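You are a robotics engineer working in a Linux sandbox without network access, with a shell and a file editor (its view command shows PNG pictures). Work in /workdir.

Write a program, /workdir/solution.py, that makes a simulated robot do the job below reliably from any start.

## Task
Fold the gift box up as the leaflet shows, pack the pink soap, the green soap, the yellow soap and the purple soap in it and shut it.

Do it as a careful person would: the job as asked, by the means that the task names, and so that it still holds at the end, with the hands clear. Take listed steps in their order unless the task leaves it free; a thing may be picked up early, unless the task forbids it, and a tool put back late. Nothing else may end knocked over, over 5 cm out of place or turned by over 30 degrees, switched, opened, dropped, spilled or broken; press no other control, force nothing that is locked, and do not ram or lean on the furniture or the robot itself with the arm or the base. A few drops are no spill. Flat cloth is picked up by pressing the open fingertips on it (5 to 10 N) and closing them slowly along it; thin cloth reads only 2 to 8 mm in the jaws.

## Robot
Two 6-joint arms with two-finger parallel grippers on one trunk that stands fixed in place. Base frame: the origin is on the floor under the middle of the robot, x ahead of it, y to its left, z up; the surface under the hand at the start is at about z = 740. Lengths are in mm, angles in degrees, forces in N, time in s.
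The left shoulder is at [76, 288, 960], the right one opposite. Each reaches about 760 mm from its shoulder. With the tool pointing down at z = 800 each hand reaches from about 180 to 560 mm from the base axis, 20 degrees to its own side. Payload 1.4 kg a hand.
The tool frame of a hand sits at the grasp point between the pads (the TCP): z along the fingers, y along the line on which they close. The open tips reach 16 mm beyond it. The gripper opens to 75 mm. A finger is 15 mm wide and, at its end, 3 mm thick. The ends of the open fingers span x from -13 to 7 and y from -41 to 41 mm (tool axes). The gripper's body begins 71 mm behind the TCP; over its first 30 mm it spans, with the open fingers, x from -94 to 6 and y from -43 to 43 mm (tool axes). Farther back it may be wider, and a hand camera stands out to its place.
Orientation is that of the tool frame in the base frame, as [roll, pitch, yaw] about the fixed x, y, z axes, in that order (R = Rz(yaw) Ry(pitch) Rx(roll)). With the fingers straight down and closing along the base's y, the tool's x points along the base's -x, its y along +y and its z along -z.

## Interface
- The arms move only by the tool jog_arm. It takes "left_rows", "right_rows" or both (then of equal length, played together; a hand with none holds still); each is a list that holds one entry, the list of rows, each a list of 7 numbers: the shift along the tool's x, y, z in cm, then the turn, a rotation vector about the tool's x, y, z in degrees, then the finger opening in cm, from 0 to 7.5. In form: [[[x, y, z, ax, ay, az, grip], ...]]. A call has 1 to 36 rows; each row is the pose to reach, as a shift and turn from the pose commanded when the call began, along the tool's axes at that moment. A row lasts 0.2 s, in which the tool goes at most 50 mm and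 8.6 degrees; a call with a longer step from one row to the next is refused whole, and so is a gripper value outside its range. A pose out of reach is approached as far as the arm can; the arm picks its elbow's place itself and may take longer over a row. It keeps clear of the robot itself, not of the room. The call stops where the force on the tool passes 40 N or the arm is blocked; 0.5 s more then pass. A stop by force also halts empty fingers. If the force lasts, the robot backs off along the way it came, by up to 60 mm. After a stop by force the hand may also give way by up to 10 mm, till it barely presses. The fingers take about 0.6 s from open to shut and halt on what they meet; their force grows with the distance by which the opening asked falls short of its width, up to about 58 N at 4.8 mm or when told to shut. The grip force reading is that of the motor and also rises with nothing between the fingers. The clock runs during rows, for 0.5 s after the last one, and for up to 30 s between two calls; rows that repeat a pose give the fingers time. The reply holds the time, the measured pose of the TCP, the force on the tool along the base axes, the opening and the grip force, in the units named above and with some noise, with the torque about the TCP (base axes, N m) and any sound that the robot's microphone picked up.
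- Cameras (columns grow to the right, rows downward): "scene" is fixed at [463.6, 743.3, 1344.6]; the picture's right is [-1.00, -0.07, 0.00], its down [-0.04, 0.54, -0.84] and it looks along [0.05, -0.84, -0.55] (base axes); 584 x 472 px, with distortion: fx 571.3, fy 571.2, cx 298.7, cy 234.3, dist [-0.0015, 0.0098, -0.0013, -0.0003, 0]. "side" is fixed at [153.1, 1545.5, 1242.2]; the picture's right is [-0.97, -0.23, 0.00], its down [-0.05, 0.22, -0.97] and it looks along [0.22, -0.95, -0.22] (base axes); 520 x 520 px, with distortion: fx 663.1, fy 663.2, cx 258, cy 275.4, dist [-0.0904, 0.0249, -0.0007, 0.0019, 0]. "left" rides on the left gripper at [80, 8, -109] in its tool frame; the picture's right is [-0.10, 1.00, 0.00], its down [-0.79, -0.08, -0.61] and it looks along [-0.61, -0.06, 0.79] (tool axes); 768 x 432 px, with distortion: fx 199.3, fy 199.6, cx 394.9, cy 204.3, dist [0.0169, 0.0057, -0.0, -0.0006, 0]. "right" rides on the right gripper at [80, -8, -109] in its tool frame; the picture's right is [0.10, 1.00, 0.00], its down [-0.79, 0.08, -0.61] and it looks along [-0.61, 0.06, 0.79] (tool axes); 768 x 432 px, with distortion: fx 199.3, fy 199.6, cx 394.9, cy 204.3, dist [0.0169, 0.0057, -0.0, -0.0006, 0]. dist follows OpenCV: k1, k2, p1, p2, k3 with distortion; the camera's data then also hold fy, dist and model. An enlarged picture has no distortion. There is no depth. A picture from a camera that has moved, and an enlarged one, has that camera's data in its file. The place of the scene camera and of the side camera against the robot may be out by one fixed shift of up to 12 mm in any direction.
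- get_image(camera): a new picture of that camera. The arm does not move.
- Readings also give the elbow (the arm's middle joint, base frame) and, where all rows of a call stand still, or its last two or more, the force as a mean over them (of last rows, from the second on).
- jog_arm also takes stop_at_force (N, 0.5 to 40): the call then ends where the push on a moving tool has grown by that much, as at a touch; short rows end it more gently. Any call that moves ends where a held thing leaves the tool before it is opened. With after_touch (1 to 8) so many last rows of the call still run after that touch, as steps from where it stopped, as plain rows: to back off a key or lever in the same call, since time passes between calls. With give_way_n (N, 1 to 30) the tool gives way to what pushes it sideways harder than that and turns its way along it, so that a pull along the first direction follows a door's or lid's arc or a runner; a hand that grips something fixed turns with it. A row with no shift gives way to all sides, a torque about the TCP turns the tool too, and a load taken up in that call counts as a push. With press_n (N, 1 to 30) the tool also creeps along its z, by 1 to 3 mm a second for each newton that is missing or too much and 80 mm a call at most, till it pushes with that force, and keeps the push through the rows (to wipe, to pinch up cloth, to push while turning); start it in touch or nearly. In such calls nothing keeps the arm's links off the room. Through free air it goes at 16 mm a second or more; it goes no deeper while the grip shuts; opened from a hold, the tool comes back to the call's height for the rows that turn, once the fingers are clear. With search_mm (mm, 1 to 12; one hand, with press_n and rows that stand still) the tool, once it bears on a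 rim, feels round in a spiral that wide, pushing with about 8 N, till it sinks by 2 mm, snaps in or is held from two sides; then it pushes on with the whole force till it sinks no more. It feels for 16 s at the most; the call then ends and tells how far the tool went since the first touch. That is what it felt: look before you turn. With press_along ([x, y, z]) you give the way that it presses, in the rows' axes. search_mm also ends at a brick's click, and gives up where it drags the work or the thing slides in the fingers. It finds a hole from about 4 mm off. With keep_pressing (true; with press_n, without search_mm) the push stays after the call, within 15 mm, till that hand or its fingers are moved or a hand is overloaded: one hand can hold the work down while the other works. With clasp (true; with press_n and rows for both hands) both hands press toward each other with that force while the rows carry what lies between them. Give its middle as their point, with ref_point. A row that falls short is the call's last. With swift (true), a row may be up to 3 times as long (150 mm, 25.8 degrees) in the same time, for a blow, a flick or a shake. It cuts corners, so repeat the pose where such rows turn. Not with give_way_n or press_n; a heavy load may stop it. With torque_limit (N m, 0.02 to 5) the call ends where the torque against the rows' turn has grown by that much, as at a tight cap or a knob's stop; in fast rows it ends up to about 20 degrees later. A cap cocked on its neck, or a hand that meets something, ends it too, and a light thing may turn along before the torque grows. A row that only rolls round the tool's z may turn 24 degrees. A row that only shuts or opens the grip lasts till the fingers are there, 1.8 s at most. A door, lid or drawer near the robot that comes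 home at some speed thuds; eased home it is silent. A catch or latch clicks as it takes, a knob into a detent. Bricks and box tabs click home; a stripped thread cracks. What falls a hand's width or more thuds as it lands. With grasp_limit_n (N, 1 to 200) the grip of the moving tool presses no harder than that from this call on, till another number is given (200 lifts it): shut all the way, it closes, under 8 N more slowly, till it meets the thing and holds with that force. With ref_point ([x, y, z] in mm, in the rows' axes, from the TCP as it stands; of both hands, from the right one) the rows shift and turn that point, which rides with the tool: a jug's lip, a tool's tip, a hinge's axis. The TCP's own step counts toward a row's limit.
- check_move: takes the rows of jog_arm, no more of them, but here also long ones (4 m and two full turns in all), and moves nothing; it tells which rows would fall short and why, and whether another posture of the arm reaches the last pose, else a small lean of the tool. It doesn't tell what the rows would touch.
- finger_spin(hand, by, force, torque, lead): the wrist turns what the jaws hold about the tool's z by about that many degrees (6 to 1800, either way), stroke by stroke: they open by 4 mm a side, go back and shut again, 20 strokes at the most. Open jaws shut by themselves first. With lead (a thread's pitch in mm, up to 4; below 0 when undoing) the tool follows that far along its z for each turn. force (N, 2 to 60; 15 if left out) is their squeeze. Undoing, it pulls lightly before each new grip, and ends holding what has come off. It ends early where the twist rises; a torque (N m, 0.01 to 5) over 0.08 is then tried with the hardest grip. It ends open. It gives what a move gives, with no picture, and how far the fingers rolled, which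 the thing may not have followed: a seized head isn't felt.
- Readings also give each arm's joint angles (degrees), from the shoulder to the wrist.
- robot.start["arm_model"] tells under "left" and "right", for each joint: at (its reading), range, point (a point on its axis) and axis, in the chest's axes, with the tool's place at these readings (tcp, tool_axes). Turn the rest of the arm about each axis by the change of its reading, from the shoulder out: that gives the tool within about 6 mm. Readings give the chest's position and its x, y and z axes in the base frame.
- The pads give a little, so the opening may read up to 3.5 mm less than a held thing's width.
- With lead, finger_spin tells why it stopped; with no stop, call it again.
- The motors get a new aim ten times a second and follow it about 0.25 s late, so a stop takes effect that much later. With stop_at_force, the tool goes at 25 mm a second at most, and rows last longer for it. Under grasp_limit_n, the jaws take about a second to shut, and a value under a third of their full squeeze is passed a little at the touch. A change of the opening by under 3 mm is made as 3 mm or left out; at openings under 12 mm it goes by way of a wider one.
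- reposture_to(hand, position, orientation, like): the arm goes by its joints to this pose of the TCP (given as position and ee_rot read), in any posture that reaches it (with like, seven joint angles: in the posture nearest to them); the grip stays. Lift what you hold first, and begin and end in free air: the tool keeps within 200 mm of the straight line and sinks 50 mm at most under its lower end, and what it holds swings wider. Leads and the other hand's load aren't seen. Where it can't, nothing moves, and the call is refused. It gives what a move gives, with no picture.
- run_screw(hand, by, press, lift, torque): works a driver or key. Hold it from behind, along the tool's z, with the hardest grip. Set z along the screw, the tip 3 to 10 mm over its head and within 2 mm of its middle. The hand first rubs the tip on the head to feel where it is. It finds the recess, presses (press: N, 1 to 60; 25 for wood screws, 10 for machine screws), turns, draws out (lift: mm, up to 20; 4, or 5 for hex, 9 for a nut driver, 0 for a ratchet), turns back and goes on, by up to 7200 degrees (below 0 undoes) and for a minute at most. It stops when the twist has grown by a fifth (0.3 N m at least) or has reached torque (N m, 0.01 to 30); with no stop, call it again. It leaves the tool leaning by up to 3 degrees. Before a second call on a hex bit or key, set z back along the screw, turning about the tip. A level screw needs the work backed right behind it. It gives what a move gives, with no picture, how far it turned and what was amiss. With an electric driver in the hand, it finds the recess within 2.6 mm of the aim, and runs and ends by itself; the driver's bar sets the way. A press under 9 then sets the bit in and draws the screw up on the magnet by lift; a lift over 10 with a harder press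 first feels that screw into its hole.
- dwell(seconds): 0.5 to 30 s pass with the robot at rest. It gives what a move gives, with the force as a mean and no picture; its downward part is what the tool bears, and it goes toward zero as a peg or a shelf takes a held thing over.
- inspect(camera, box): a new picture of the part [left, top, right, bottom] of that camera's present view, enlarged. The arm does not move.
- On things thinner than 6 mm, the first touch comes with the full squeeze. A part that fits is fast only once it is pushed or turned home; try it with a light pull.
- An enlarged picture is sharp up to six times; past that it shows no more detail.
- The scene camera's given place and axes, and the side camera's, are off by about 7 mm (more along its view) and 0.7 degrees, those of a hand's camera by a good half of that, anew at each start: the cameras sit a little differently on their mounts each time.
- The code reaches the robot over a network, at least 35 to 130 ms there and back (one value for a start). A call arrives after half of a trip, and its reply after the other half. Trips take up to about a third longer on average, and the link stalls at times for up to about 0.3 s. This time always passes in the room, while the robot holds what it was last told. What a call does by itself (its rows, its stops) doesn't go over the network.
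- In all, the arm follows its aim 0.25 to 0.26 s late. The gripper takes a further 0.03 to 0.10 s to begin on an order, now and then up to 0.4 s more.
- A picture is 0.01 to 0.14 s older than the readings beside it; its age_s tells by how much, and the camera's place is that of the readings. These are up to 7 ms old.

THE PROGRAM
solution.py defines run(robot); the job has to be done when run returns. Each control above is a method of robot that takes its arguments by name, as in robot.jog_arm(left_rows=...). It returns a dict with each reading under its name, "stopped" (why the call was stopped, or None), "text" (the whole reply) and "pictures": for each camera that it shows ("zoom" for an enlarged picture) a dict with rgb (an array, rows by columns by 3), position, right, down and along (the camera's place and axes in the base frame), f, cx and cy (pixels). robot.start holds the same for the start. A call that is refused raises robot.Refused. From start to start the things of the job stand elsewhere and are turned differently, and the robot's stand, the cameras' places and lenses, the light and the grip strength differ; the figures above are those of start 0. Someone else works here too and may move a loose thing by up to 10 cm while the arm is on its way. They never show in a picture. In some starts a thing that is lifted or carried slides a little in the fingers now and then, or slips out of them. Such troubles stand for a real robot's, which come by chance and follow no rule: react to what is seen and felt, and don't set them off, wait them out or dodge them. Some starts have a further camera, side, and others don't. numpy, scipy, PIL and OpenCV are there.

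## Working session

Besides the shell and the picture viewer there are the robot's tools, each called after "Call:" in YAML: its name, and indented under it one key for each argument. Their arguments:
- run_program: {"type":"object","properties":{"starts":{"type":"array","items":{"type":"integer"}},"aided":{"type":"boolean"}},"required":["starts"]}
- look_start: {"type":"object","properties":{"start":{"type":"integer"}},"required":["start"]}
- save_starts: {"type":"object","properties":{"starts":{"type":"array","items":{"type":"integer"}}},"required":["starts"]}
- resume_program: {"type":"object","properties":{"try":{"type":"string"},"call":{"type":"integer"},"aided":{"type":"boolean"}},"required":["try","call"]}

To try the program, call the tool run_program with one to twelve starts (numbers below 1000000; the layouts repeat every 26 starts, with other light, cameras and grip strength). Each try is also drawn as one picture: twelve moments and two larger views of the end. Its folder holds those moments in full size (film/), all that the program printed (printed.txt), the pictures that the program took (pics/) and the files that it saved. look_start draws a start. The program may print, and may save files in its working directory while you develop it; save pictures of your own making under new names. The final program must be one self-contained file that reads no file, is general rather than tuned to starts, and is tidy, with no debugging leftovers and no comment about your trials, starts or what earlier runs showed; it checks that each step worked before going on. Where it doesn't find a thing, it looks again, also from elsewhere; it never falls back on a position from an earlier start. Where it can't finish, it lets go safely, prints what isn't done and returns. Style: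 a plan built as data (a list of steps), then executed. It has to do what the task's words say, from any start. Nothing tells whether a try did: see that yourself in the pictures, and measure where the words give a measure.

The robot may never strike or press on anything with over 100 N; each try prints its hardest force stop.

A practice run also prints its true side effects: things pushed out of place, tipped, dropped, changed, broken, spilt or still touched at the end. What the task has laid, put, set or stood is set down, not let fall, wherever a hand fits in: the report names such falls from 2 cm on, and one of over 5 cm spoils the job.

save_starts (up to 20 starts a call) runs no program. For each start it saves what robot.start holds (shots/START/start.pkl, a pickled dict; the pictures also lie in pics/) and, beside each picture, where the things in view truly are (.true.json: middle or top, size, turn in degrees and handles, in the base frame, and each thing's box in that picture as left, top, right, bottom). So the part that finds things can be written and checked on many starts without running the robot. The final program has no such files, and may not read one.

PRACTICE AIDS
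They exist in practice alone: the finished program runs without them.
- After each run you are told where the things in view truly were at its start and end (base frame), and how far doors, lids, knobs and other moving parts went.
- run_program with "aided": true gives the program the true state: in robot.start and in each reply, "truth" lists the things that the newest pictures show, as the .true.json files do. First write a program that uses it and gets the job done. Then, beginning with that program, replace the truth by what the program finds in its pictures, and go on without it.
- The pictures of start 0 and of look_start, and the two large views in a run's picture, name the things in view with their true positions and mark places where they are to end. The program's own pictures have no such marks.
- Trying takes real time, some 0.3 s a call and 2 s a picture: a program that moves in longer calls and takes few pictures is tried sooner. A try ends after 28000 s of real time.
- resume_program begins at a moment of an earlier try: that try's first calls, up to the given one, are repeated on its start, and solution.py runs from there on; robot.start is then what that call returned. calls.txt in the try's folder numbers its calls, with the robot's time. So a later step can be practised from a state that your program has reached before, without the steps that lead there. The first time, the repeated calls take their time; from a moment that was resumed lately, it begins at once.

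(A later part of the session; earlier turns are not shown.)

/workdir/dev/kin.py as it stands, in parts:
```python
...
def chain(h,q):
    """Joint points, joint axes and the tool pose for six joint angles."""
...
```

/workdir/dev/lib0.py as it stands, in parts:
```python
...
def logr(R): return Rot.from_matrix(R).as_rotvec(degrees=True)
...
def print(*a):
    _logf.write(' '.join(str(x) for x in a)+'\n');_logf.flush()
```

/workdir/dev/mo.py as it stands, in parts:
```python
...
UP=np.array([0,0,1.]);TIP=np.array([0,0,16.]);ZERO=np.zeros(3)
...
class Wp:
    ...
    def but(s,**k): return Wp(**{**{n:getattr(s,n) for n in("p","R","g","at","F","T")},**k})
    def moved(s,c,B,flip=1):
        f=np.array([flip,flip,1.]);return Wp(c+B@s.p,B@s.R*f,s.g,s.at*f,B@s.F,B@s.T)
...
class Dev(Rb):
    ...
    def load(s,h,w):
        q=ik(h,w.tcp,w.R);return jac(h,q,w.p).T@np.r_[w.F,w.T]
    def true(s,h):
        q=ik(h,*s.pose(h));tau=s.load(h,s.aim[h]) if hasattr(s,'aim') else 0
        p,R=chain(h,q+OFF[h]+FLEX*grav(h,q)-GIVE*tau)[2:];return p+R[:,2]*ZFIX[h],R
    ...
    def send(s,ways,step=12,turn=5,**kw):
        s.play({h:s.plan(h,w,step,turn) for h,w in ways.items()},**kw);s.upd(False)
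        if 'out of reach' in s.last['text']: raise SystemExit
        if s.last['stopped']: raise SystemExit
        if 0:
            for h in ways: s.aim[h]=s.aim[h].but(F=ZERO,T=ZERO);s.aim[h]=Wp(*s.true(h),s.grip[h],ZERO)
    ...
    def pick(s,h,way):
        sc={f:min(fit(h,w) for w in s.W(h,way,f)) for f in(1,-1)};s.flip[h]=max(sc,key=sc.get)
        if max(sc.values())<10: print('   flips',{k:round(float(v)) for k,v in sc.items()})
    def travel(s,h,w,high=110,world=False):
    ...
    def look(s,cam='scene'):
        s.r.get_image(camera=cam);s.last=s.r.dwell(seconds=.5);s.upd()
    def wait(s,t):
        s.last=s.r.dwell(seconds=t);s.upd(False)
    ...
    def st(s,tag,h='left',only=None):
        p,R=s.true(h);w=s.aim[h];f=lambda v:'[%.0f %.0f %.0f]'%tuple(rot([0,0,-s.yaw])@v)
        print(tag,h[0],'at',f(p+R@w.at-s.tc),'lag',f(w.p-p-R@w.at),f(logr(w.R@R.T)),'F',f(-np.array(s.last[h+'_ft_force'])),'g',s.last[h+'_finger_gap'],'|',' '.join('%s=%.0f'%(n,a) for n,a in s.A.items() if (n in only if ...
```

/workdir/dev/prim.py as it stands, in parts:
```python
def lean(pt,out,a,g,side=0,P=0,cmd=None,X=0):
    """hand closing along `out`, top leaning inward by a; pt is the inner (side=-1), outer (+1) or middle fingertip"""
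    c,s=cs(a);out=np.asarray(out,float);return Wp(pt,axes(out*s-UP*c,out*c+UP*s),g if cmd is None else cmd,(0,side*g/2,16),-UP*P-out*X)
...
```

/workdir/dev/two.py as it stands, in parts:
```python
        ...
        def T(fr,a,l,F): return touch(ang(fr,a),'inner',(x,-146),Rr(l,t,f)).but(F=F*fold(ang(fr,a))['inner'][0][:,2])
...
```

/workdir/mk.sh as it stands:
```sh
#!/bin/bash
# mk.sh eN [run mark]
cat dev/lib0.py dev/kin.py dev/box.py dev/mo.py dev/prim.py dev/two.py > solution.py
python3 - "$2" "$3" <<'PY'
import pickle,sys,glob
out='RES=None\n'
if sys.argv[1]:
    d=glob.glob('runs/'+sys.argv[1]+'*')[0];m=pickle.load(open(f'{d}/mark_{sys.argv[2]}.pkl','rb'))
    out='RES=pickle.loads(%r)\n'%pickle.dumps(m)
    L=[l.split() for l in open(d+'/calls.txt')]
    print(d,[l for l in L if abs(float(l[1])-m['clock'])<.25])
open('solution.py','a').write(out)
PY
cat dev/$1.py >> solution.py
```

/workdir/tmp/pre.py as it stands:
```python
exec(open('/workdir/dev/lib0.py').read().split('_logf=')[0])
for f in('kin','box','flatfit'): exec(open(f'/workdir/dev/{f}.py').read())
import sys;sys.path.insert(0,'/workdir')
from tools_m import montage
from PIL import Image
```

```bash
cd /workdir; cat dev/mo.py dev/prim.py
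```

```text
OFF={'left':np.array([-0.25,1.14,-1.4,3.04,1.57,2.09]),'right':np.array([-0.18,0.18,-0.5,2.33,1.21,0.01])}
FLEX=np.array([0,0,-.1,.7,.6,0]);GIVE=np.array([.05,.05,.05,.7,.6,.5])
STIFF=np.radians([78,78,78,10.5,10.5,10.5])
BAND=np.array([.15,.45,.5,.35,.2,.2])
ZFIX={'left':0.,'right':3.}
UP=np.array([0,0,1.]);TIP=np.array([0,0,16.]);ZERO=np.zeros(3)
TN={'front wall':'front','wall top':'top','inner wall':'inner','back wall':'back','lid':'lid','lid flap':'flap','right side':'side+','left side':'side-','right front ear':'fear+','left front ear':'fear-','right back ear':'bear+','left back ear':'bear-','right lid wing':'wing+','left lid wing':'wing-'}
def grav(h,q):
    P,A,p,R=chain(h,q)
    ms=[(1,(P[1]+P[2])/2,1.2),(2,(P[2]+P[3])/2,0.95),(3,P[3]*.3+P[4]*.7,0.45),(5,p+R@[-44,0,-110],0.9)]
    return np.array([sum(m*9.81*(np.cross(c-P[j],[0,0,-1])@A[j])/1000 for k,c,m in ms if k>=j) for j in range(6)])
def cs(a): return np.cos(np.radians(a)),np.sin(np.radians(a))
class Wp:
    """tool point `at` (tool axes) at place p, axes R, gap g, pushing with force F and torque T"""
    def __init__(s,p,R,g,at=TIP,F=ZERO,T=ZERO): s.p=np.array(p,float);s.R=R;s.g=g;s.at=np.array(at,float);s.F=np.array(F,float);s.T=np.array(T,float)
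    @property
    def tcp(s): return s.p-s.R@s.at
    def but(s,**k): return Wp(**{**{n:getattr(s,n) for n in("p","R","g","at","F","T")},**k})
    def moved(s,c,B,flip=1):
        f=np.array([flip,flip,1.]);return Wp(c+B@s.p,B@s.R*f,s.g,s.at*f,B@s.F,B@s.T)
    def toward(s,o,t):
        m=lambda a,b:a+(b-a)*t
        return Wp(m(s.p,o.p),s.R@rv(logr(s.R.T@o.R)*t),m(s.g,o.g) if o.g else 0,m(s.at,o.at),m(s.F,o.F),m(s.T,o.T))
def axes(z,y):
    z=unit(z);y=np.asarray(y,float);y=unit(y-z*(y@z));return np.stack([np.cross(y,z),y,z],1)
HULL=np.array([(x,y,z) for x,w,z in((105,25,-85),(105,25,-135),(-94,55,-71),(8,55,-71),(-90,40,-200),(0,40,-200)) for y in(-w,w)])
def fit(h,w):
    V=HULL@w.R.T+w.tcp;return min(margin(h,w.tcp,w.R),(V[:,0].min()-170)/2,V[:,2].min()-755)
class Dev(Rb):
    def __init__(s,robot):
        Rb.__init__(s,robot);s.A={n:0. for n in NAMES};s.flip={'left':1,'right':1}
        s.aim={h:Wp(*s.true(h),s.grip[h],ZERO) for h in s.cmd};s.way={h:np.zeros(6) for h in s.cmd}
        if RES: s.__dict__.update({k:v for k,v in RES.items() if k!='aim'});s.aim={h:Wp(**d) for h,d in RES['aim'].items()}
        s.look()
    def mark(s,name):
        print('== MARK',name,s.last['clock']);pickle.dump(dict(cmd=s.cmd,A=s.A,grip=s.grip,clock=s.last['clock'],flip=s.flip,way=s.way,aim={h:w.but().__dict__ for h,w in s.aim.items()}),open(f'mark_{name}.pkl','wb'))
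    def load(s,h,w):
        q=ik(h,w.tcp,w.R);return jac(h,q,w.p).T@np.r_[w.F,w.T]
    def true(s,h):
        q=ik(h,*s.pose(h));tau=s.load(h,s.aim[h]) if hasattr(s,'aim') else 0
        p,R=chain(h,q+OFF[h]+FLEX*grav(h,q)-GIVE*tau)[2:];return p+R[:,2]*ZFIX[h],R
    def joints(s,h,w):
        q=ik(h,w.tcp-w.R[:,2]*ZFIX[h],w.R)
        if q is None or margin(h,w.tcp,w.R)<-3: print('UNREACHABLE',h,w.tcp,q);raise SystemExit
        return q-OFF[h]-FLEX*grav(h,q),s.load(h,w)
    def plan(s,h,way,step,turn):
        out=[];a=s.aim[h];q0,_=s.joints(h,a)
        for w in way:
            n=max(1,int(np.ceil(max(np.linalg.norm(w.p-a.tcp-a.R@w.at)/step,np.linalg.norm(logr(a.R.T@w.R))/turn,np.linalg.norm(w.F-a.F)/7,abs(w.g-a.g)/step/1.2*(w.g>0)))))
            for k in range(1,n+1):
                v=a.toward(w,k/n);q,tau=s.joints(h,v);d=q-q0;q0=q
                s.way[h]=np.where(abs(d)>.03,np.sign(d),s.way[h])
                dq=tau*(1/STIFF+GIVE);dq*=min(1,120/(1e-6+np.linalg.norm(chain(h,q+dq)[2]-v.tcp)))
                out.append((*chain(h,q+dq+BAND*.8*s.way[h])[2:],v.g))
            a=w
        s.aim[h]=a;return s.rows(h,out,step=45,turn=8)
    def send(s,ways,step=12,turn=5,**kw):
        s.play({h:s.plan(h,w,step,turn) for h,w in ways.items()},**kw);s.upd(False)
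        if 'out of reach' in s.last['text']: raise SystemExit
        if s.last['stopped']: raise SystemExit
        if 0:
            for h in ways: s.aim[h]=s.aim[h].but(F=ZERO,T=ZERO);s.aim[h]=Wp(*s.true(h),s.grip[h],ZERO)
    def relax(s,h,at=None):
        p,R=s.true(h);a=s.aim[h];at=a.at if at is None else np.array(at,float);s.aim[h]=a.but(p=p+R@at,at=at,g=s.last[h+'_finger_gap']);return s.aim[h]
    def W(s,h,way,flip=None): return [w.moved(s.c,s.B,flip or s.flip[h]) for w in way]
    def run(s,h,way,**kw): s.send({h:s.W(h,way)},**kw)
    def pick(s,h,way):
        sc={f:min(fit(h,w) for w in s.W(h,way,f)) for f in(1,-1)};s.flip[h]=max(sc,key=sc.get)
        if max(sc.values())<10: print('   flips',{k:round(float(v)) for k,v in sc.items()})
    def travel(s,h,w,high=110,world=False):
        if not world: w=s.W(h,[w])[0]
        def lifted(v):
            for z in np.arange(740+high,v.p[2],-5):
                u=v.but(p=np.r_[v.p[:2],z])
                if margin(h,u.tcp,u.R)>2: return u
            return v
        a=lifted(s.aim[h].but(F=ZERO,T=ZERO));b=lifted(w)
        q0,q1=ik(h,a.tcp,a.R),ik(h,b.tcp,b.R);mid=[]
        for k in range(1,7):
            q=q0+(q1-q0)*k/6
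            while k<6 and chain(h,q)[2][2]<740+high+10: q[1]-=1
            mid.append(Wp(*chain(h,q)[2:],w.g,ZERO))
        s.send({h:[a]+mid+[w]},step=35,turn=7)
    def look(s,cam='scene'):
        s.r.get_image(camera=cam);s.last=s.r.dwell(seconds=.5);s.upd()
    def wait(s,t):
        s.last=s.r.dwell(seconds=t);s.upd(False)
    def snap(s,p=(0,0,20),r=150,cam='scene'):
        s.zoom(s.c+s.B@np.array(p,float),r,cam)
    def upd(s,pose=True):
        for t in s.last['truth']:
            n=t['name'][9:]
            if n in TN: s.A[TN[n]]=t['now']
            if t['name']=='gift box':
                s.tc=np.array([*t['centre'][:2],740.]);s.tilt=t['tilt'];s.yaw=t['yaw']
                if pose: s.c=s.tc;s.B=rot([0,0,t['yaw']])
    def st(s,tag,h='left',only=None):
        p,R=s.true(h);w=s.aim[h];f=lambda v:'[%.0f %.0f %.0f]'%tuple(rot([0,0,-s.yaw])@v)
        print(tag,h[0],'at',f(p+R@w.at-s.tc),'lag',f(w.p-p-R@w.at),f(logr(w.R@R.T)),'F',f(-np.array(s.last[h+'_ft_force'])),'g',s.last[h+'_finger_gap'],'|',' '.join('%s=%.0f'%(n,a) for n,a in s.A.items() if (n in only if only else abs(a)>2.5)),'|','%.0f %.0f %.0f'%(*s.tc[:2],s.yaw),s.tilt or '')
def lean(pt,out,a,g,side=0,P=0,cmd=None,X=0):
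    """hand closing along `out`, top leaning inward by a; pt is the inner (side=-1), outer (+1) or middle fingertip"""
    c,s=cs(a);out=np.asarray(out,float);return Wp(pt,axes(out*s-UP*c,out*c+UP*s),g if cmd is None else cmd,(0,side*g/2,16),-UP*P-out*X)
def pinch(b,h,panel,pt,out,L,P=22,end=24,fine=0,a0=None,only=None,over=139,k=1.,full=21):
    out=np.array(out,float);pt=np.array(pt,float);a0=b.A[panel] if a0 is None else a0;e=max(L*cs(a0)[0],0)+1.4*cs(a0)[1];z=L*cs(a0)[1];g=75;only=only or [panel]
    a1=-4 if z<5 else 0;A=pt+out*(e+4-g)+UP*2.8
    b.pick(h,[lean(A,out,a,g,-1) for a in(a1,end)]);b.travel(h,lean(A+UP*(z+15),out,a1,g,-1));c,B=b.c,b.B
    def run(way,**k): b.send({h:[w.moved(c,B,b.flip[h]) for w in way]},**k)
    def note(t):
        if fine: b.st(t,h,only)
        if fine>1: b.snap(pt+out*e,45)
    run([lean(A+UP*6,out,a1,g,-1),lean(A,out,a1,g,-1),lean(A,out,a1,g,-1,P)],step=10)
    if a0<45:
        run([lean(A,out,a1,71,-1,P,60,5*k)]*3,grasp_limit_n=13*k);note(' squeeze');g=min(75,b.last[h+'_finger_gap']+1)
    else: g=71
    d=g-e;th0=np.degrees(np.arctan2(z,g))
    def gap(a):
        th=np.radians(th0+max(0,a-max(a1,-2)));D=d*np.cos(th)+np.sqrt(max(0,L*L-(d*np.sin(th))**2));return np.sqrt(D*D-z*z)
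    g1=(d+.5)/(cs(end)[0]-cs(end)[1]*cs(over)[0]/cs(over)[1])
    if a0<45:
        for a,S in((9,12),(17,10),(end,9)):
            run([lean(A,out,a,gap(a),-1,P,gap(a)-13,7*k)],grasp_limit_n=S*k,turn=4);note(' lean %.0f %.0f'%(a,gap(a)))
    else:
        run([lean(A,out,6,d+8,-1,P,d+4,5*k)],grasp_limit_n=14*k,step=8);note(' upright')
    a=end
    if a0>full: run([lean(A,out,a,g1,-1,P,max(1,g1-8),7*k)],grasp_limit_n=14*k,step=6)
    b.wait(3);b.st('leaned',h,only)
    f=b.flip[h];w=b.relax(h,(0,-f*b.last[h+'_finger_gap']/2,16));A=B.T@(w.p-c)
    run([lean(A,out,a,75,-1,P*.6)],grasp_limit_n=200,step=4);b.relax(h)
    A=B.T@(b.aim[h].p-c);A[2]=2.8;run([lean(A,out,a,75,-1),lean(A+UP*65,out,a/2,75,-1)],step=25);b.look();b.st('off',h,only)
def park(b,h):
    s=-SIDE[h];b.travel(h,Wp([330,s*430,950],axes(-UP,[0,1,0]),75),world=True)
def side_grip(b,sg,y,t,g,a=88,**k):
    n='side+' if sg>0 else 'side-';return held(b,n,(sg*112,y),(-sg*cs(t)[0],cs(t)[1]),g,**k,**{n:a})
def take_side(b,h,sg,y=0,goal=None,tilts=range(-30,31,10)):
    def sc(f,t):
        ws=[side_grip(b,sg,y,t,0,back=k) for k in(0,45)];ww=b.W(h,ws,f)+([w.moved(np.r_[goal[:2],740],rot([0,0,goal[2]]),f) for w in ws] if goal else [])
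        return min(30,*[fit(h,w) for w in ww])-.3*abs(t)
    m,b.flip[h],t=max((sc(f,t),f,t) for f in(1,-1) for t in tilts);print('  take',m,t)
    a=b.A['side+' if sg>0 else 'side-'];b.travel(h,side_grip(b,sg,y,t,35,a,back=45));b.run(h,[side_grip(b,sg,y,t,35,a)]);b.run(h,[side_grip(b,sg,y,t,0,a)]*4+[side_grip(b,sg,y,t,0)],grasp_limit_n=45);b.hold=(sg,y,t);b.st('took',h)
def let_go(b,h):
    w=b.relax(h);b.send({h:[w.but(F=ZERO,g=0)]});w=b.relax(h);b.send({h:[w.but(g=30)]},grasp_limit_n=200);b.send({h:[w.but(g=30,p=w.p-w.R[:,2]*50)]},step=25)
def move_box(b,h,sg,goal,y=0):
    take_side(b,h,sg,y,goal);w=side_grip(b,*b.hold,0)
    b.send({h:[w.moved(np.r_[goal[:2],740],rot([0,0,goal[2]]),b.flip[h])]});let_go(b,h);b.st('moved',h)
def held(b,panel,uv,dz,g,back=0,shift=0,F=ZERO,**ang):
    R,t=fold({**b.A,**ang})[panel];z=R@unit([*dz,0]);return Wp(t+R@[*uv,shift]-z*back,axes(z,R[:,2]),g,TIP,F)
def best(b,h,gen,opts):
    sc=[(min(fit(h,w) for w in b.W(h,gen(o),f))-abs(o)*.3,f,o) for o in opts for f in(1,-1)];m,b.flip[h],o=max(sc);print('   best',max(sc));return o
def ear(b,h,n,P=6):
    sg=1 if n[-1]=='+' else -1;fb=-1 if n[0]=='f' else 1;sd='side'+n[-1];a0=b.A[n]
    def H(t,a,g,**k):
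        w=held(b,n,(sg*110,fb*86),(-sg*cs(t)[0],fb*cs(t)[1]),g,**k,**{n:a,sd:84});return w.but(T=np.cross([sg*86.5,-fb*45,0]-w.p,w.F)/1000)
    opts=[]
    for f in(1,-1):
      for t in range(-30,31,10):
        for a1 in(a0,a0+12,a0+24):
            if fit(h,b.W(h,[H(t,a1,0,back=40)],f)[0])<6: continue
            a=a1
            while a<152 and fit(h,b.W(h,[H(t,a+4,0)],f)[0])>6: a+=4
            opts.append((min(a,152)-.2*abs(t)-.1*(a1-a0),f,t,a1,min(a,152)))
    _,b.flip[h],t,a1,end=max(opts);print('  ear',max(opts));sh=-(a1-a0)*.5
    b.travel(h,H(t,a1,45,back=40,shift=sh));b.run(h,[H(t,a1,45,shift=sh)]);b.run(h,[H(t,a1,0)]*4,grasp_limit_n=55);b.run(h,[H(t,a1,0,F=-UP*P),H(t,a1+20,0,F=-UP*P)]);b.st('grip',h,[n,sd]);y0=b.yaw
    b.run(h,[H(t,a,0,F=-UP*P) for a in np.linspace(a1+20,end,16)],turn=7);b.wait(3);b.st('turned',h,[n,sd]);a=max(a1,.66*(end-15))
    b.run(h,[H(t,x,0,F=-UP*P) for x in np.linspace(end,a,6)]+[H(t,a,0)],turn=7)
    b.run(h,[H(t,a,30)],grasp_limit_n=200);b.run(h,[H(t,a,30,back=45)],step=25);b.look();b.st('off',h,[n,sd])
    if abs(b.yaw-y0)>15: raise SystemExit
```

```bash
cd /workdir; cat dev/two.py dev/e9.py; ls runs | tail -5
```

```text
OTHER={'left':'right','right':'left'}
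def balls(h,w):
    q=ik(h,w.tcp,w.R)
    if q is None: return None
    P=chain(h,q)[0];g=w.g/2
    T=[(x,s*(y+k*g),z,r) for s in(-1,1) for x,y,z,r,k in((0,1,8,8,1),(-11,3,-12,17,1),(-24,7,-38,27,1),(-68,8,-66,24,1),(-14,8,-66,22,1),(-72,30,-84,22,0),(-14,30,-84,22,0))]
    T=np.array(T+[(-44,0,-120,40),(-44,0,-166,42),(80,0,-109,30),(30,0,-115,22)])
    arm=[(*(P[i]+(P[i+1]-P[i])*t),r) for i,r,n in((3,42,2),(2,38,5),(1,42,4)) for t in np.arange(n)/n]
    return np.vstack([np.c_[T[:,:3]@w.R.T+w.tcp,T[:,3]],arm])
def apart(A,B):
    if A is None or B is None: return -99.
    return (np.linalg.norm(A[:,None,:3]-B[None,:,:3],axis=2)-A[:,None,3]-B[None,:,3]).min()
def tilted(az,a,spin):
    """axes of a hand whose top leans by a toward azimuth az; spin = azimuth of the closing line before leaning"""
    return rv(np.array([-cs(az)[1],cs(az)[0],0])*a)@axes(-UP,[*cs(spin),0])
NIB=np.array([(x,s*(2.5+.18*d),-d) for d in range(0,48,3) for s in(-1,1) for x in(-6-.85*d,6)])
def touch(A,panel,uv,R,off=0.,g=0):
    """closed hand whose tip is by the point uv of a panel's outer face, just touching the panel"""
    Q,t=fold(A)[panel];V=NIB@R.T@Q;on=inside(PANELS[panel][3],V[:,:2]+uv);on[:4]=True;k=np.flatnonzero(on)[V[on,2].argmax()]
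    w=Wp(t+Q@[*uv,-1.4-off-V[k,2]],R,g);w.at_uv=V[k,:2]+uv;return w
def score(b,h,way,other=None):
    ws=b.W(h,way,1);m=min(20,*[fit(h,w) for w in ws])
    if other is not None and m>0: m=min(m,*[apart(balls(h,w),other)/1.5 for w in ws])
    return m
def hold(b,h,pt,az,leans=(15,25,35),P=17,spins=range(0,360,30)):
    o=max((score(b,h,[Wp(pt,tilted(az+d,a,s),0)])-.2*abs(a-25)-.05*abs(d),d,a,s) for d in(-40,-20,0,20,40) if len(leans)>1 or d==0 for a in leans for s in spins);print('  hold',o)
    w=Wp([*pt[:2],2.8],tilted(az+o[1],o[2],o[3]),0);w.p[2]+=-(NIB[:4]@w.R.T)[:,2].min();b.flip[h]=1
    b.travel(h,w.but(p=w.p+UP*70));b.run(h,[w.but(p=w.p+UP*8),w,w.but(F=-UP*P)],step=15);b.st('hold',h,[])
def unhold(b,h):
    w=b.relax(h);b.send({h:[w.but(F=ZERO),w.but(F=ZERO,p=w.p+UP*80)]},step=25)
def ear2(b,h,n,end=152):
    sg=1 if n[-1]=='+' else -1;fb=-1 if n[0]=='f' else 1;sd='side'+n[-1];a0=b.A[n];oth=balls(OTHER[h],b.aim[OTHER[h]]);far=112 if fb<0 else 108
    def way(R,k):
        T=lambda a,s=None,**kw:touch({**b.A,n:a,sd:s or np.interp(a,[0,10,90,150],[b.A[sd],84,82,76])},n,(sg*np.interp(a,[30,120],[104,114]),fb*np.interp(a,[0,70],[far,100])),R,**kw)
        return [T(a0,off=10)]+[T(a) for a in np.linspace(a0,end,k)],T
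    def value(R):
        ws,T=way(R,4);lev=lambda u:(abs(u[0])-86.5)/(abs(u[1])-58)
        return score(b,h,ws,oth)-25*max(lev(T(5,87).at_uv),lev(T(25,87).at_uv))-8*lev(T(end).at_uv)
    o=max((value(tilted(az,a,s))-.1*a,az,a,s) for a in(12,24) for az in range(0,360,45) for s in range(0,360,45))
    ws,T=way(tilted(*o[1:]),14);b.flip[h]=1;print('  ear',o,T(5,87).at_uv,T(25,87).at_uv,T(end).at_uv)
    b.travel(h,ws[0].but(p=ws[0].p+UP*50));b.run(h,ws[:3],step=5);b.st('begun',h,[n,sd]);b.run(h,ws[3:]);b.wait(3);b.st('swept',h,[n,sd])
    back=[T(a) for a in np.linspace(end,80,8)];b.run(h,back+[back[-1].but(p=back[-1].p+UP*45)]);b.r.get_image(camera='scene');b.wait(.5);b.st('off',h,[n,sd])
def nudge(b,h,sg):
    n='side+' if sg>0 else 'side-';oth=balls(OTHER[h],b.aim[OTHER[h]])
    def way(R): return [touch({n:b.A[n]},n,(sg*120,10),R,off=10),touch({n:93},n,(sg*120,10),R).but(F=[-sg*3,0,0]),touch({n:70},n,(sg*120,10),R,off=6)]
    o=max((score(b,h,way(tilted(az,a,s)),oth)-.1*a,az,a,s) for a in(0,12,24) for az in range(0,360,45) for s in range(0,360,45));ws=way(tilted(*o[1:]));b.flip[h]=1
    b.travel(h,ws[0].but(p=ws[0].p+UP*45));b.run(h,ws[:2],step=6);b.st('pushed',h,[n]);b.run(h,[ws[2],ws[2].but(p=ws[2].p+UP*45)],step=8);b.st('off',h,[n])
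def roll(b,h,sg,x,yg=20):
    o=OTHER[h];only=['front','top','inner','side+','side-','fear+','fear-']
    def ang(f,a): t=min(max(a/2,a-11),90);return dict(front=f,top=t,inner=a-t)
    def Rr(l,t,f): return tilted(-90,l,90+f*90)@rv([0,t,0])
    def ways(t,f):
        def T(fr,a,l,F): return touch(ang(fr,a),'inner',(x,-146),Rr(l,t,f)).but(F=F*fold(ang(fr,a))['inner'][0][:,2])
        w=T(12,12,40,0);low=[w.but(p=[x,-183,10]),w.but(p=[x,-153,9]),w.but(p=[x,-149,14],F=[0,1,1])]
        up=[T(*v) for v in((20,20,40,2.5),(30,21,38,2.5),(40,22,35,2.5),(50,22,32,2.5),(60,22,30,2.5),(70,22,30,2.5),(80,22,30,3),(91,24,30,5.5))]
        sgn=np.sign(w.R[1,1]);over=[]
        for a,l,more in((40,30,15),(65,28,15),(90,25,18),(105,20,6),(120,15,0),(135,10,-3),(150,5,-3),(165,2,-4),(180,0,-4)):
            Q,p=fold(ang(90,a))['inner'];P=p+Q@[x,-146,-1.4];g=(P[1]+63)/cs(l)[0];F=7*Q[:,2]
            if a<80: g=45
            if a>100: F=np.array([0,0,-7.])
            over.append(Wp(P,Rr(l,t,f),g+more,(0,sgn*(g+max(0,more))/2,16),F))
        return low,up,over
    take_side(b,o,sg,yg,tilts=(-30,));G=side_grip(b,*b.hold,0);oth=balls(o,b.aim[o])
    m=max((score(b,h,sum(ways(t,f),[]),oth)-.2*abs(t),t,f) for t in range(-30,31,10) for f in(0,2));print('roll',m)
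    low,up,over=ways(*m[1:]);b.flip[h]=1
    def note(t,snap=1):
        if snap: b.snap((0,-50,35),110);b.r.get_image(camera=h)
        b.wait(.5);b.st(t,h,only)
    b.run(o,[G.but(p=G.p+UP*38)]);b.travel(h,low[0].but(p=low[0].p+UP*40));b.run(h,low[:2]);note('under',0)
    b.send({o:b.W(o,[G,G.but(F=-UP*20)]),h:b.W(h,low[2:])},step=8);note('down',0)
    b.run(h,up,step=8);note('up');b.mark('up')
    b.run(h,over[:1],step=8);note('open',0);b.run(h,over[1:3],step=8,grasp_limit_n=25);note('90')
    b.run(h,over[3:5],step=4);note('120',0);b.run(h,over[5:7],step=4);note('150');b.run(h,over[7:],step=4);note('180')
    w=over[-1];b.run(h,[w.but(g=0)]*3,grasp_limit_n=45);note('shut',0)
    w=b.relax(h,TIP);b.send({h:[w.but(g=30,F=ZERO)]},grasp_limit_n=200);note('opened',0);b.send({h:[w.but(g=30,F=ZERO,p=w.p-w.R[:,2]*45)]},step=25);let_go(b,o);note('off')
def crease(b,h,panel,pt,out,L,over=165,P=22,r=28):
    out=np.array(out,float);pt=np.array(pt,float);a0=b.A[panel];e=max(L*cs(a0)[0],0)+1.4;d=min(68-e,L+16);A=pt-out*d+UP*2.8
    def W(ph):
        c,s=cs(ph);x,z=d+r*c+1.4*s,r*s-1.4*c-1.4;g=np.hypot(x,z);return lean(A,out,np.degrees(np.arctan2(z,x)),g,-1,P,g-2,3)
    arc=[W(ph) for ph in np.linspace(115,over,5)]
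    b.pick(h,[lean(A,out,0,75,-1)]+arc);b.travel(h,lean(A+UP*(L+15),out,0,75,-1))
    b.run(h,[lean(A+UP*6,out,0,75,-1),lean(A,out,0,75,-1),lean(A,out,0,75,-1,P)],step=10)
    b.run(h,[lean(A,out,8,d+8,-1,P,d+6,3)]+arc,grasp_limit_n=16,step=6);b.wait(3);b.st('creased',h,[panel])
    f=b.flip[h];w=b.relax(h,(0,-f*b.last[h+'_finger_gap']/2,16));A=b.B.T@(w.p-b.c);A[2]=2.8
    b.run(h,[lean(A,out,20,75,-1,P*.6)],grasp_limit_n=200,step=4);b.run(h,[lean(A,out,20,75,-1),lean(A+UP*65,out,10,75,-1)],step=25);b.look();b.st('off',h,[panel])
def run(robot):
    b=Dev(robot);h='left'
    for n,pt,out,k in(('flap',(0,222.6,0),(0,1,0),1.2),('wing-',(-81.9,180,0),(-1,0,0),.9),('wing+',(81.9,180,0),(1,0,0),.9)):
        for i in range(5):
            if b.A[n]>=45: break
            pinch(b,h,n,pt,out,40.3,P=25,k=k,over=135)
        if b.A[n]>=45: crease(b,h,n,pt,out,40.3)
    park(b,h);b.look();b.mark('wings');b.snap((0,60,20),200)
043_start22
044_start22
045_start22
046_start22
047_start22
```

```bash
cd /workdir; cat runs/047_start22/log.txt | cut -c1-170 | head -40; cat tmp/h.py; cat tmp/mock.py; tail -3 runs/047_start22/calls.txt; cat runs/047_start22/printed.txt | head
```

```text
leaned l at [-3 196 2] lag [3 -4 1] [-1 -1 0] F [0 -10 -24] g 48.2 | flap=0 | 406 147 -1 
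off l at [-2 203 67] lag [-1 -0 1] [-0 0 -0] F [1 0 1] g 75.0 | flap=0 | 406 147 -1 
leaned l at [-3 193 1] lag [3 -1 1] [-1 -1 0] F [0 -8 -23] g 48.8 | flap=0 | 406 147 -1 
off l at [-1 201 66] lag [-1 -1 2] [-0 0 -0] F [-1 -0 0] g 74.6 | flap=0 | 406 147 -1 
leaned l at [-3 192 1] lag [3 0 2] [0 -1 0] F [1 -8 -25] g 49.2 | flap=0 | 406 147 -1 
off l at [-2 199 68] lag [-1 0 0] [-0 0 -0] F [-1 0 0] g 75.0 | flap=0 | 406 146 -1 
leaned l at [-2 193 1] lag [2 -1 2] [-0 -1 0] F [-0 -9 -26] g 47.6 | flap=0 | 406 146 -1 
off l at [0 200 68] lag [-2 -0 -1] [-0 0 -0] F [1 1 1] g 75.0 | flap=0 | 406 146 -1 
leaned l at [-2 196 1] lag [2 -3 2] [-1 -1 0] F [1 -10 -25] g 44.2 | flap=0 | 406 145 -1 
off l at [-0 202 67] lag [-2 1 1] [0 -0 0] F [-1 0 0] g 75.0 | flap=0 | 406 145 -1 
leaned l at [-72 176 4] lag [18 3 -1] [0 -4 0] F [9 -1 -27] g 54.0 | wing-=43 | 406 145 -2 
off l at [-71 177 65] lag [0 1 3] [0 -0 0] F [-1 0 -0] g 75.0 | wing-=21 | 406 145 -2 
leaned l at [-57 177 3] lag [8 4 -0] [1 -3 0] F [8 -1 -24] g 51.6 | wing-=80 | 406 144 -2 
off l at [-59 179 67] lag [2 1 1] [-0 -0 -0] F [-0 -0 1] g 74.8 | wing-=44 | 406 144 -2 
leaned l at [-46 180 4] lag [5 -0 -1] [-1 -2 0] F [8 0 -25] g 16.8 | wing-=166 | 406 144 -2 
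off l at [-45 179 65] lag [1 -0 3] [-0 -0 -0] F [-1 1 -0] g 75.0 | wing-=95 | 406 144 -2 
creased l at [-31 179 4] lag [6 1 -1] [-0 -1 0] F [2 0 -21] g 30.0 | wing-=166 | 406 144 -2 
off l at [-30 178 66] lag [-1 1 1] [-0 -0 -0] F [-1 -0 0] g 75.0 | wing-=98 | 406 144 -2 
TEXT stops so far: 1
TEXT stopped in row 2 (left hand): the arm was blocked (hand on something outside); the commanded pose is now the measured one
STOP stopped in row 2 (left hand): the arm was blocked (hand on something outside); the commanded pose is now the measured one
exec(open('/workdir/tmp/pre.py').read())
import glob
d=sorted(glob.glob('runs/'+sys.argv[1]+'*'))[0];H=pickle.load(open(d+'/hist.pkl','rb'))
for i,(c,r) in list(enumerate(H))[int(sys.argv[2]):int(sys.argv[3])]:
    h=sys.argv[4];p=np.array(r[h+'_position']);R=rpy(r[h+'_ee_rot'])
    print(i,r['clock'],c[h][0],p-c[h][0],logr(R@c[h][1].T),np.array(r[h+'_ft_force']),r[h+'_finger_gap'],np.array(r[h+'_joint angles']),[l for l in r['text'].split('\n') if not l.startswith(('clock','left_','right_','chest'))])
# dry run of solution.py: mock.py x y yaw
import sys,os,numpy as np,pickle
os.makedirs('/tmp/mock',exist_ok=True);src=open('/workdir/solution.py').read();os.chdir('/tmp/mock')
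G={};exec(src,G);x,y,yaw=map(float,sys.argv[1:4]);RES=G['RES'];Rot=G['Rot']
pics=pickle.load(open('/workdir/shots/22/start.pkl','rb'))['pictures']
class M:
    def __init__(s): s.P={h:(p.copy(),R.copy()) for h,(p,R) in RES['cmd'].items()};s.g=dict(RES['grip']);s.start=s.rep()
    def rep(s):
        d=dict(text='clock',stopped=None,clock=0,pictures={**pics,'zoom':pics['scene']},truth=[dict(name='gift box',centre=[x,y,741],yaw=yaw,tilt=0)])
        for h,(p,R) in s.P.items(): d.update({h+'_position':p,h+'_ee_rot':Rot.from_matrix(R).as_euler('xyz',degrees=True),h+'_finger_gap':s.g[h],h+'_ft_force':[0,0,0],h+'_finger_force':0})
        return d
    def jog_arm(s,**k):
        for h in s.P:
            if h+'_rows' in k:
                rows=np.array(k[h+'_rows'][0]);assert len(rows)<=36 and rows[:,6].min()>=0 and rows[:,6].max()<=7.5,rows[:,6]
                r=rows[-1];p,R=s.P[h];s.P[h]=(p+R@r[:3]*10,R@G['rv'](r[3:6]));s.g[h]=r[6]*10
        return s.rep()
    def __getattr__(s,n): return lambda **k:s.rep()
try: G['run'](M())
except SystemExit: print('EXIT')
print(''.join(l for l in open('log.txt') if ' lag ' not in l))
330 609.7 s jog_arm
331 610.9 s jog_arm
332 612.5 s jog_arm
```

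```bash
cd /workdir; python3 tmp/h.py 047 0 16 left | cut -c1-200; python3 - <<'E'
import json,glob
f=sorted(glob.glob('shots/22/pics/*scene*.true.json'))[0]
d=json.load(open(f))
for t in (d if isinstance(d,list) else d['things']):
    if 'gift' in t['name'] and ('lid' in t['name'] or t['name']=='gift box'): print(t)
E
```

```text
0 416.9 [412.9 374.4 767.1] [ 1.2 -0.2  1.2] [ 0.  -0.4 -0.1] [-2.2 -0.4  0.6] 75.0 [-12.4  41.3   0.   98.5  38.8  84.6 -15.6] ["left joints allow a turn about the tool's z of: [100.0, -140.0]"]
1 418.7 [398.9 388.9 701.9] [ 14.  -12.5  51.9] [-1.5 -1.3 -0.1] [-2.2 -6.9 29. ] 74.4 [-11.   43.3   0.   99.   36.5  88.8 -14.6] ["left joints allow a turn about the tool's z of: [100.0, -140.0]"]
2 420.3 [394.5 353.8 705.3] [18.3 22.1 48.7] [ 5.  -2.4  0.2] [ 1.3  3.8 27.2] 63.2 [-11.1  43.1   0.   99.2  36.4  88.3 -14.8] ["left joints allow a turn about the tool's z of: [100.0, -140.0]"]
3 421.9 [389.  317.2 711.6] [23.4 45.4 46.8] [10.2 -3.5 -0.9] [-1.1 10.2 23.6] 48.8 [ -5.4  41.    0.  102.4  33.5  97.7  -8.9] ["left joints allow a turn about the tool's z of: [110.0, -130.0]"]
4 423.2 [388.1 304.9 707.3] [23.2 53.6 52.7] [12.8 -3.5 -1.6] [ 0.5  9.4 25.7] 48.4 [ -1.8  40.8   0.  103.5  32.6 105.2  -5.4] ["left joints allow a turn about the tool's z of: [120.0, -120.0]"]
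5 424.4 [395.4 294.  706.7] [16.6 60.8 55.4] [15.2 -1.3 -2.2] [ 0.8  8.8 24.5] 48.2 [  1.4  42.3   0.  102.2  34.1 111.9  -1.9] ["left joints allow a turn about the tool's z of: [120.0, -120.0]"]
6 429.8 [403.4 362.6 742.7] [ 8.1  9.5 27.9] [ 4.5 -0.9 -1.2] [ 0.7 -0.9 13.1] 74.4 [ -0.6  40.2   0.  103.8  32.5 113.3  -4. ] ["left joints allow a turn about the tool's z of: [120.0, -120.0]"]
7 431.7 [414.  380.2 833. ] [-1.3 -0.6 -4.3] [0.1 0.3 0.3] [-0.5 -0.4 -1.5] 75.0 [ -6.8  32.3   0.   98.7  44.7 100.4 -10.1] ["left joints allow a turn about the tool's z of: [110.0, -130.0]"]
8 435.8 [413.1 373.8 767.2] [ 2.4 -1.2  1.8] [ 0.2 -0.4 -0. ] [0.2 1.3 3.2] 75.0 [-12.1  41.4   0.   98.2  39.   84.5 -15.6] ["left joints allow a turn about the tool's z of: [100.0, -140.0]"]
9 437.8 [399.1 388.3 701.8] [ 14.1 -12.3  52.4] [-1.1 -1.1 -0.3] [-3.7 -7.1 27.1] 74.4 [-10.8  43.4   0.   98.8  36.7  88.9 -15. ] ["left joints allow a turn about the tool's z of: [100.0, -140.0]"]
10 439.2 [394.6 352.9 705.3] [19.7 21.4 49.1] [ 5.4 -2.6 -0.4] [-0.6  2.6 26.2] 66.0 [-10.8  43.1   0.   99.1  36.3  88.3 -15. ] ["left joints allow a turn about the tool's z of: [100.0, -140.0]"]
11 440.7 [389.  318.9 711.8] [23.1 42.8 45.9] [ 8.6 -3.3 -0.9] [ 1.1  9.4 25.6] 51.8 [ -5.9  41.2   0.  102.   34.   96.4  -9.3] ["left joints allow a turn about the tool's z of: [110.0, -130.0]"]
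12 441.9 [388.  306.4 707.6] [24.  51.2 52.7] [11.9 -3.5 -1.6] [ 1.   9.2 27.4] 51.6 [ -2.   40.9   0.  103.3  32.8 104.4  -5.6] ["left joints allow a turn about the tool's z of: [120.0, -120.0]"]
13 443.5 [395.3 295.3 707.1] [16.8 56.8 55. ] [14.7 -1.6 -2.2] [-1.9  8.9 23.9] 48.8 [  1.6  42.1   0.  102.4  33.9 111.5  -1.7] ["left joints allow a turn about the tool's z of: [120.0, -120.0]"]
14 449.0 [404.  359.9 742.7] [ 8.5  9.2 27.6] [ 4.  -0.6 -1.1] [ 2.1 -1.5 13.2] 74.0 [ -0.3  40.6   0.  103.1  33.4 112.9  -3.5] ["left joints allow a turn about the tool's z of: [120.0, -120.0]"]
15 450.8 [414.8 376.9 833. ] [-1.1  0.5 -5.1] [0.4 0.2 0. ] [ 1.1 -0.3 -1.9] 74.6 [ -6.3  32.5   0.   98.6  44.6 100.7  -9.8] ["left joints allow a turn about the tool's z of: [110.0, -130.0]"]
{'name': 'gift box', 'centre': [401.0, 130.0, 741.0], 'size': [173.0, 123.0, 3.0], 'yaw': -90.0, 'tilt': 0, 'foot_top_z': [740.0, 743.0], 'box': [202, 199, 313, 285]}
```

```bash
cd /workdir; python3 - <<'E'
s=open('dev/mo.py').read()
s=s.replace("dq*=min(1,120/(1e-6+np.linalg.norm(chain(h,q+dq)[2]-v.tcp)))","pp,RR=chain(h,q+dq)[2:];dq*=min(1,112/(1e-6+np.linalg.norm(pp-v.tcp)),18/(1e-6+np.linalg.norm(logr(RR@v.R.T))))")
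open('dev/mo.py','w').write(s)
E
cat >> dev/two.py <<'E'
class Local:
    """rows in a frame of their own, which can be tied to where the hand has got to"""
    def __init__(s,b,h): s.b,s.h,s.c,s.B,s.f=b,h,b.c,b.B,b.flip[h]
    def run(s,way,**k): s.b.send({s.h:[w.moved(s.c,s.B,s.f) for w in way]},**k)
    def tie(s,w,turn=True):
        v=w.moved(ZERO,np.eye(3),s.f);p,R=s.b.true(s.h);B=R@v.R.T if turn else s.B;c=p+R@v.at-B@v.p
        d=(s.B.T@(c+B@w.p-s.c-s.B@w.p),s.B.T@logr(B@s.B.T));s.c,s.B=c,B;a=s.b.aim[s.h];s.b.aim[s.h]=a.but(p=p+R@v.at,at=v.at,R=B@v.R if turn else a.R);return d
def pinch2(b,h,panel,pt,out,L,P=25,S=12,end=20,Po=6,X=6,turn=8,dw=3):
    out=np.array(out,float);pt=np.array(pt,float);only=[panel];g=75;a1=-2.1;A=pt+out*(L+4-g)+UP*2.8
    def W(a,g,P=0,Po=0,cmd=None,X=0,up=0): return lean(A+UP*up,out,a,g,-1,P+Po,cmd,X).but(T=np.cross(out*g,-UP*Po)/1000)
    b.pick(h,[W(a,g) for a in(a1,end)]);b.travel(h,W(a1,g,up=15));m=Local(b,h)
    m.run([W(a1,g,up=6),W(a1,g),W(a1,g,10,10)],step=10);print('   tie',m.tie(W(a1,g)))
    m.run([W(a1,g,P,Po)]+[W(a1,70,P,Po,60,X)]*3,grasp_limit_n=S+2);g=min(75,b.last[h+'_finger_gap']+1);print('   tie',g,m.tie(W(-160/g,g),False));b.st(' squeezed',h,only)
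    d=g-L
    def gap(a): th=np.radians(a+2);return d*np.cos(th)+np.sqrt(max(0,L*L-(d*np.sin(th))**2))
    m.run([W(a,gap(a),P,0,gap(a)-10,X) for a in(end/2-1,end)],grasp_limit_n=S,turn=turn);b.st(' leaned',h,only)
    b.wait(dw);b.st(' held',h,only);g=b.last[h+'_finger_gap'];m.tie(W(end,g),False)
    m.run([W(end,75,P*.6)],grasp_limit_n=200,step=4);m.tie(W(end,75),False);m.run([W(end,75),W(end/2,75,up=65)],step=25);b.look();b.st('off',h,only)
E
cat > dev/e9.py <<'E'
def run(robot):
    b=Dev(robot);h='left'
    for n,pt,out,k in(('flap',(0,222.6,0),(0,1,0),1.2),('wing+',(81.9,180,0),(1,0,0),.9),('wing-',(-81.9,180,0),(-1,0,0),.9)):
        for S,Po in((12,6),(15,9),(9,6)):
            pinch2(b,h,n,pt,out,40.3,S=S,Po=Po)
            if b.A[n]>5: break
E
./mk.sh e9 046 pressed; python3 tmp/mock.py 406 147 -1 | head -5
```

```text
runs/046_start22 [['227', '410.5', 's', 'dwell']]
   tie (array([-18.6,  -4.1, -41.3]), array([-0.8,  2.7,  0.1]))
   tie 61.0 (array([-30.4, -20.1, -52.9]), array([0., 0., 0.]))
   tie (array([-18.6,  -4.8, -41.2]), array([-1.1,  2.6, -0.2]))
   tie 61.0 (array([-33.7, -23.8, -57.2]), array([0., 0., 0.]))
   tie (array([-18.6,  -4.8, -41.2]), array([-1.1,  2.6, -0.2]))
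```

Call:
resume_program:
  try: "046_start22"
  call: 227
  aided: true

```text
start 22: the program ran to its end; ended at 499 s after 47 calls; force stops 0; side effects: rounds tray was pushed out of place; picture: runs/048_start22/film.png
truly, at the start (base frame, mm): gift box middle [401.0, 130.0, 741.0], turned -90.0 degrees; soap middle [421.0, -88.0, 754.0], turned 79.0 degrees; gift box inside top [403.0, 130.0, 743.0], turned -90.0 degrees; soap middle [488.0, -101.0, 754.0], turned 119.0 degrees; soap middle [554.0, -113.0, 754.0], turned 159.0 degrees; soap middle [621.0, -126.0, 754.0], turned -161.0 degrees; gift box front wall middle [316.0, 130.0, 741.0], turned to -0.0 degrees (shut 90.0, open 0.0); gift box left front ear middle [314.0, 241.0, 741.0], turned to -0.0 degrees (shut 90.0, open 0.0); gift box left side middle [402.0, 241.0, 741.0], turned to -0.0 degrees (shut 90.0, open 0.0); gift box wall top middle [288.0, 130.0, 741.0], turned to -0.0 degrees (shut 90.0, open 0.0); gift box inner wall middle [261.0, 130.0, 741.0], turned to -0.0 degrees (shut 90.0, open 0.0); gift box back wall middle [487.0, 130.0, 741.0], turned to -0.0 degrees (shut 90.0, open 0.0); gift box left back ear middle [487.0, 240.0, 741.0], turned to 0.0 degrees (shut 90.0, open 0.0); gift box right front ear middle [314.0, 20.0, 741.0], turned to -0.0 degrees (shut 90.0, open 0.0); gift box right side middle [401.0, 19.0, 741.0], turned to -0.0 degrees (shut 90.0, open 0.0); soap tray middle [521.0, -107.0, 745.0], turned -101.0 degrees
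truly, at the end (base frame, mm): gift box middle [406.0, 147.0, 742.0], turned -1.0 degrees; soap middle [499.0, -79.0, 754.0], turned 67.0 degrees; gift box inside top [406.0, 149.0, 743.0], turned -1.0 degrees; soap middle [562.0, -105.0, 754.0], turned 107.0 degrees; soap middle [624.0, -131.0, 754.0], turned 147.0 degrees; soap middle [687.0, -157.0, 754.0], turned -173.0 degrees; gift box left lid wing middle [311.0, 318.0, 747.0], turned to 18.5 degrees (shut 90.0, open 0.0); gift box lid middle [410.0, 313.0, 741.0], turned to 0.0 degrees (shut 90.0, open 0.0); gift box left back ear middle [347.0, 210.0, 766.0], turned to 82.0 degrees (shut 90.0, open 0.0); gift box lid flap middle [412.0, 389.0, 742.0], turned to 0.1 degrees (shut 90.0, open 0.0); gift box back wall middle [408.0, 233.0, 742.0], turned to -0.0 degrees (shut 90.0, open 0.0); gift box left side middle [319.0, 149.0, 766.0], turned to 89.2 degrees (shut 90.0, open 0.0); gift box right back ear middle [467.0, 206.0, 766.0], turned to 84.9 degrees (shut 90.0, open 0.0); gift box right lid wing middle [509.0, 314.0, 744.0], turned to 9.4 degrees (shut 90.0, open 0.0); gift box wall top middle [405.0, 88.0, 790.0], turned to 90.4 degrees (shut 90.0, open 0.0); gift box inner wall middle [405.0, 92.0, 766.0], turned to 88.7 degrees (shut 90.0, open 0.0)
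truly, parts that move: gift box front wall turns from 90 (shut) to 0 (open) degrees: -0 at the start, -0 to 89.4 on the way, 89.4 at the end; gift box left front ear turns from 90 (shut) to 0 (open) degrees: -0 at the start, -0 to -0 on the way, -0 at the end; gift box left side turns from 90 (shut) to 0 (open) degrees: -0 at the start, -0 to 89.3 on the way, 89.2 at the end; gift box wall top turns from 90 (shut) to 0 (open) degrees: -0 at the start, -0 to 90.4 on the way, 90.4 at the end; gift box inner wall turns from 90 (shut) to 0 (open) degrees: -0 at the start, -0 to 88.7 on the way, 88.7 at the end; gift box back wall turns from 90 (shut) to 0 (open) degrees: -0 at the start, -0.1 to 0.1 on the way, -0 at the end; gift box left back ear turns from 90 (shut) to 0 (open) degrees: 0 at the start, 0 to 82 on the way, 82 at the end; gift box right front ear turns from 90 (shut) to 0 (open) degrees: -0 at the start, -0 to 89.6 on the way, 89.6 at the end
```

```bash
cd /workdir; d=$(ls -d runs/* | tail -1); cat $d/log.txt
```

```text
   tie (array([-3.4,  0.6,  1. ]), array([0.7, 0.8, 0.1]))
   tie 75 (array([-2.8, -2.2, -2.1]), array([0., 0., 0.]))
 squeezed l at [-6 190 2] lag [0 0 0] [-1 -1 1] F [0 -4 -30] g 74.0 | flap=-0 | 406 147 -1 
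 leaned l at [-5 186 1] lag [-1 4 1] [1 0 0] F [-2 -6 -27] g 59.0 | flap=0 | 406 147 -1 
 held l at [-5 186 1] lag [-1 4 1] [1 0 0] F [-1 -6 -26] g 58.8 | flap=0 | 406 147 -1 
off l at [-1 192 69] lag [-2 -1 -1] [-0 0 -0] F [-0 1 0] g 74.8 | flap=0 | 406 147 -1 
   tie (array([-2.5,  0.8,  1.3]), array([0.5, 0.7, 0. ]))
   tie 75 (array([-4.6, -2.4, -4.8]), array([0., 0., 0.]))
 squeezed l at [-7 190 -1] lag [0 0 0] [-1 -1 1] F [-2 -4 -32] g 74.0 | flap=-0 | 406 147 -1 
 leaned l at [-3 187 1] lag [-4 3 -2] [1 1 0] F [-1 -6 -28] g 60.8 | flap=0 | 406 147 -1 
 held l at [-4 187 1] lag [-3 3 -2] [1 1 0] F [-1 -6 -27] g 60.8 | flap=0 | 406 147 -1 
off l at [-0 190 69] lag [-2 0 -0] [-0 0 -0] F [-0 1 1] g 74.8 | flap=0 | 406 147 -1 
   tie (array([-3.9,  0.8,  0.8]), array([ 0.9,  0.9, -0.1]))
   tie 73.0 (array([-2.6, -0.9, -2.2]), array([0., 0., 0.]))
 squeezed l at [-7 192 1] lag [0 0 0] [-1 -1 0] F [-0 -5 -30] g 72.0 | flap=-0 | 406 147 -1 
 leaned l at [-6 188 0] lag [-0 4 1] [1 0 -0] F [-2 -5 -28] g 57.2 | flap=0 | 406 147 -1 
 held l at [-6 188 1] lag [-0 4 1] [1 0 -0] F [-2 -5 -27] g 57.2 | flap=0 | 406 147 -1 
off l at [-1 194 68] lag [-1 -1 1] [-0 0 0] F [-0 -0 1] g 74.8 | flap=0 | 406 147 -1 
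   tie (array([-0.3, -1.4, -1. ]), array([0. , 0.1, 0. ]))
   tie 67.4 (array([-0.6,  0.6, -0.3]), array([0., 0., 0.]))
 squeezed l at [50 179 1] lag [-0 -0 0] [0 -0 -0] F [-5 -0 -27] g 66.4 | wing+=0 | 406 147 -1 
 leaned l at [53 180 3] lag [-3 -1 -2] [0 1 -0] F [-3 0 -17] g 54.6 | wing+=9 | 406 147 -1 
 held l at [53 180 3] lag [-3 -1 -2] [0 1 -0] F [-4 0 -16] g 54.6 | wing+=9 | 406 147 -1 
off l at [52 176 68] lag [-0 3 0] [0 0 0] F [-0 0 0] g 75.0 | wing+=9 | 407 147 -1 
   tie (array([-1.4, -0. ,  0.3]), array([-0.1,  0.2,  0.1]))
   tie 73.2 (array([-4. , -3.5, -3.5]), array([0., 0., 0.]))
 squeezed l at [-56 176 -0] lag [-0 0 0] [1 -1 0] F [9 -0 -32] g 72.2 | wing-=1 | 406 147 -1 
 leaned l at [-59 176 4] lag [3 1 -4] [0 -1 0] F [5 -2 -28] g 66.8 | wing-=40 | 406 147 -1 
 held l at [-59 176 4] lag [3 1 -4] [0 -1 0] F [6 -1 -28] g 66.8 | wing-=40 | 406 147 -1 
off l at [-59 178 68] lag [3 1 1] [0 -1 -0] F [-1 0 -1] g 74.8 | wing-=18 | 406 147 -1 
```

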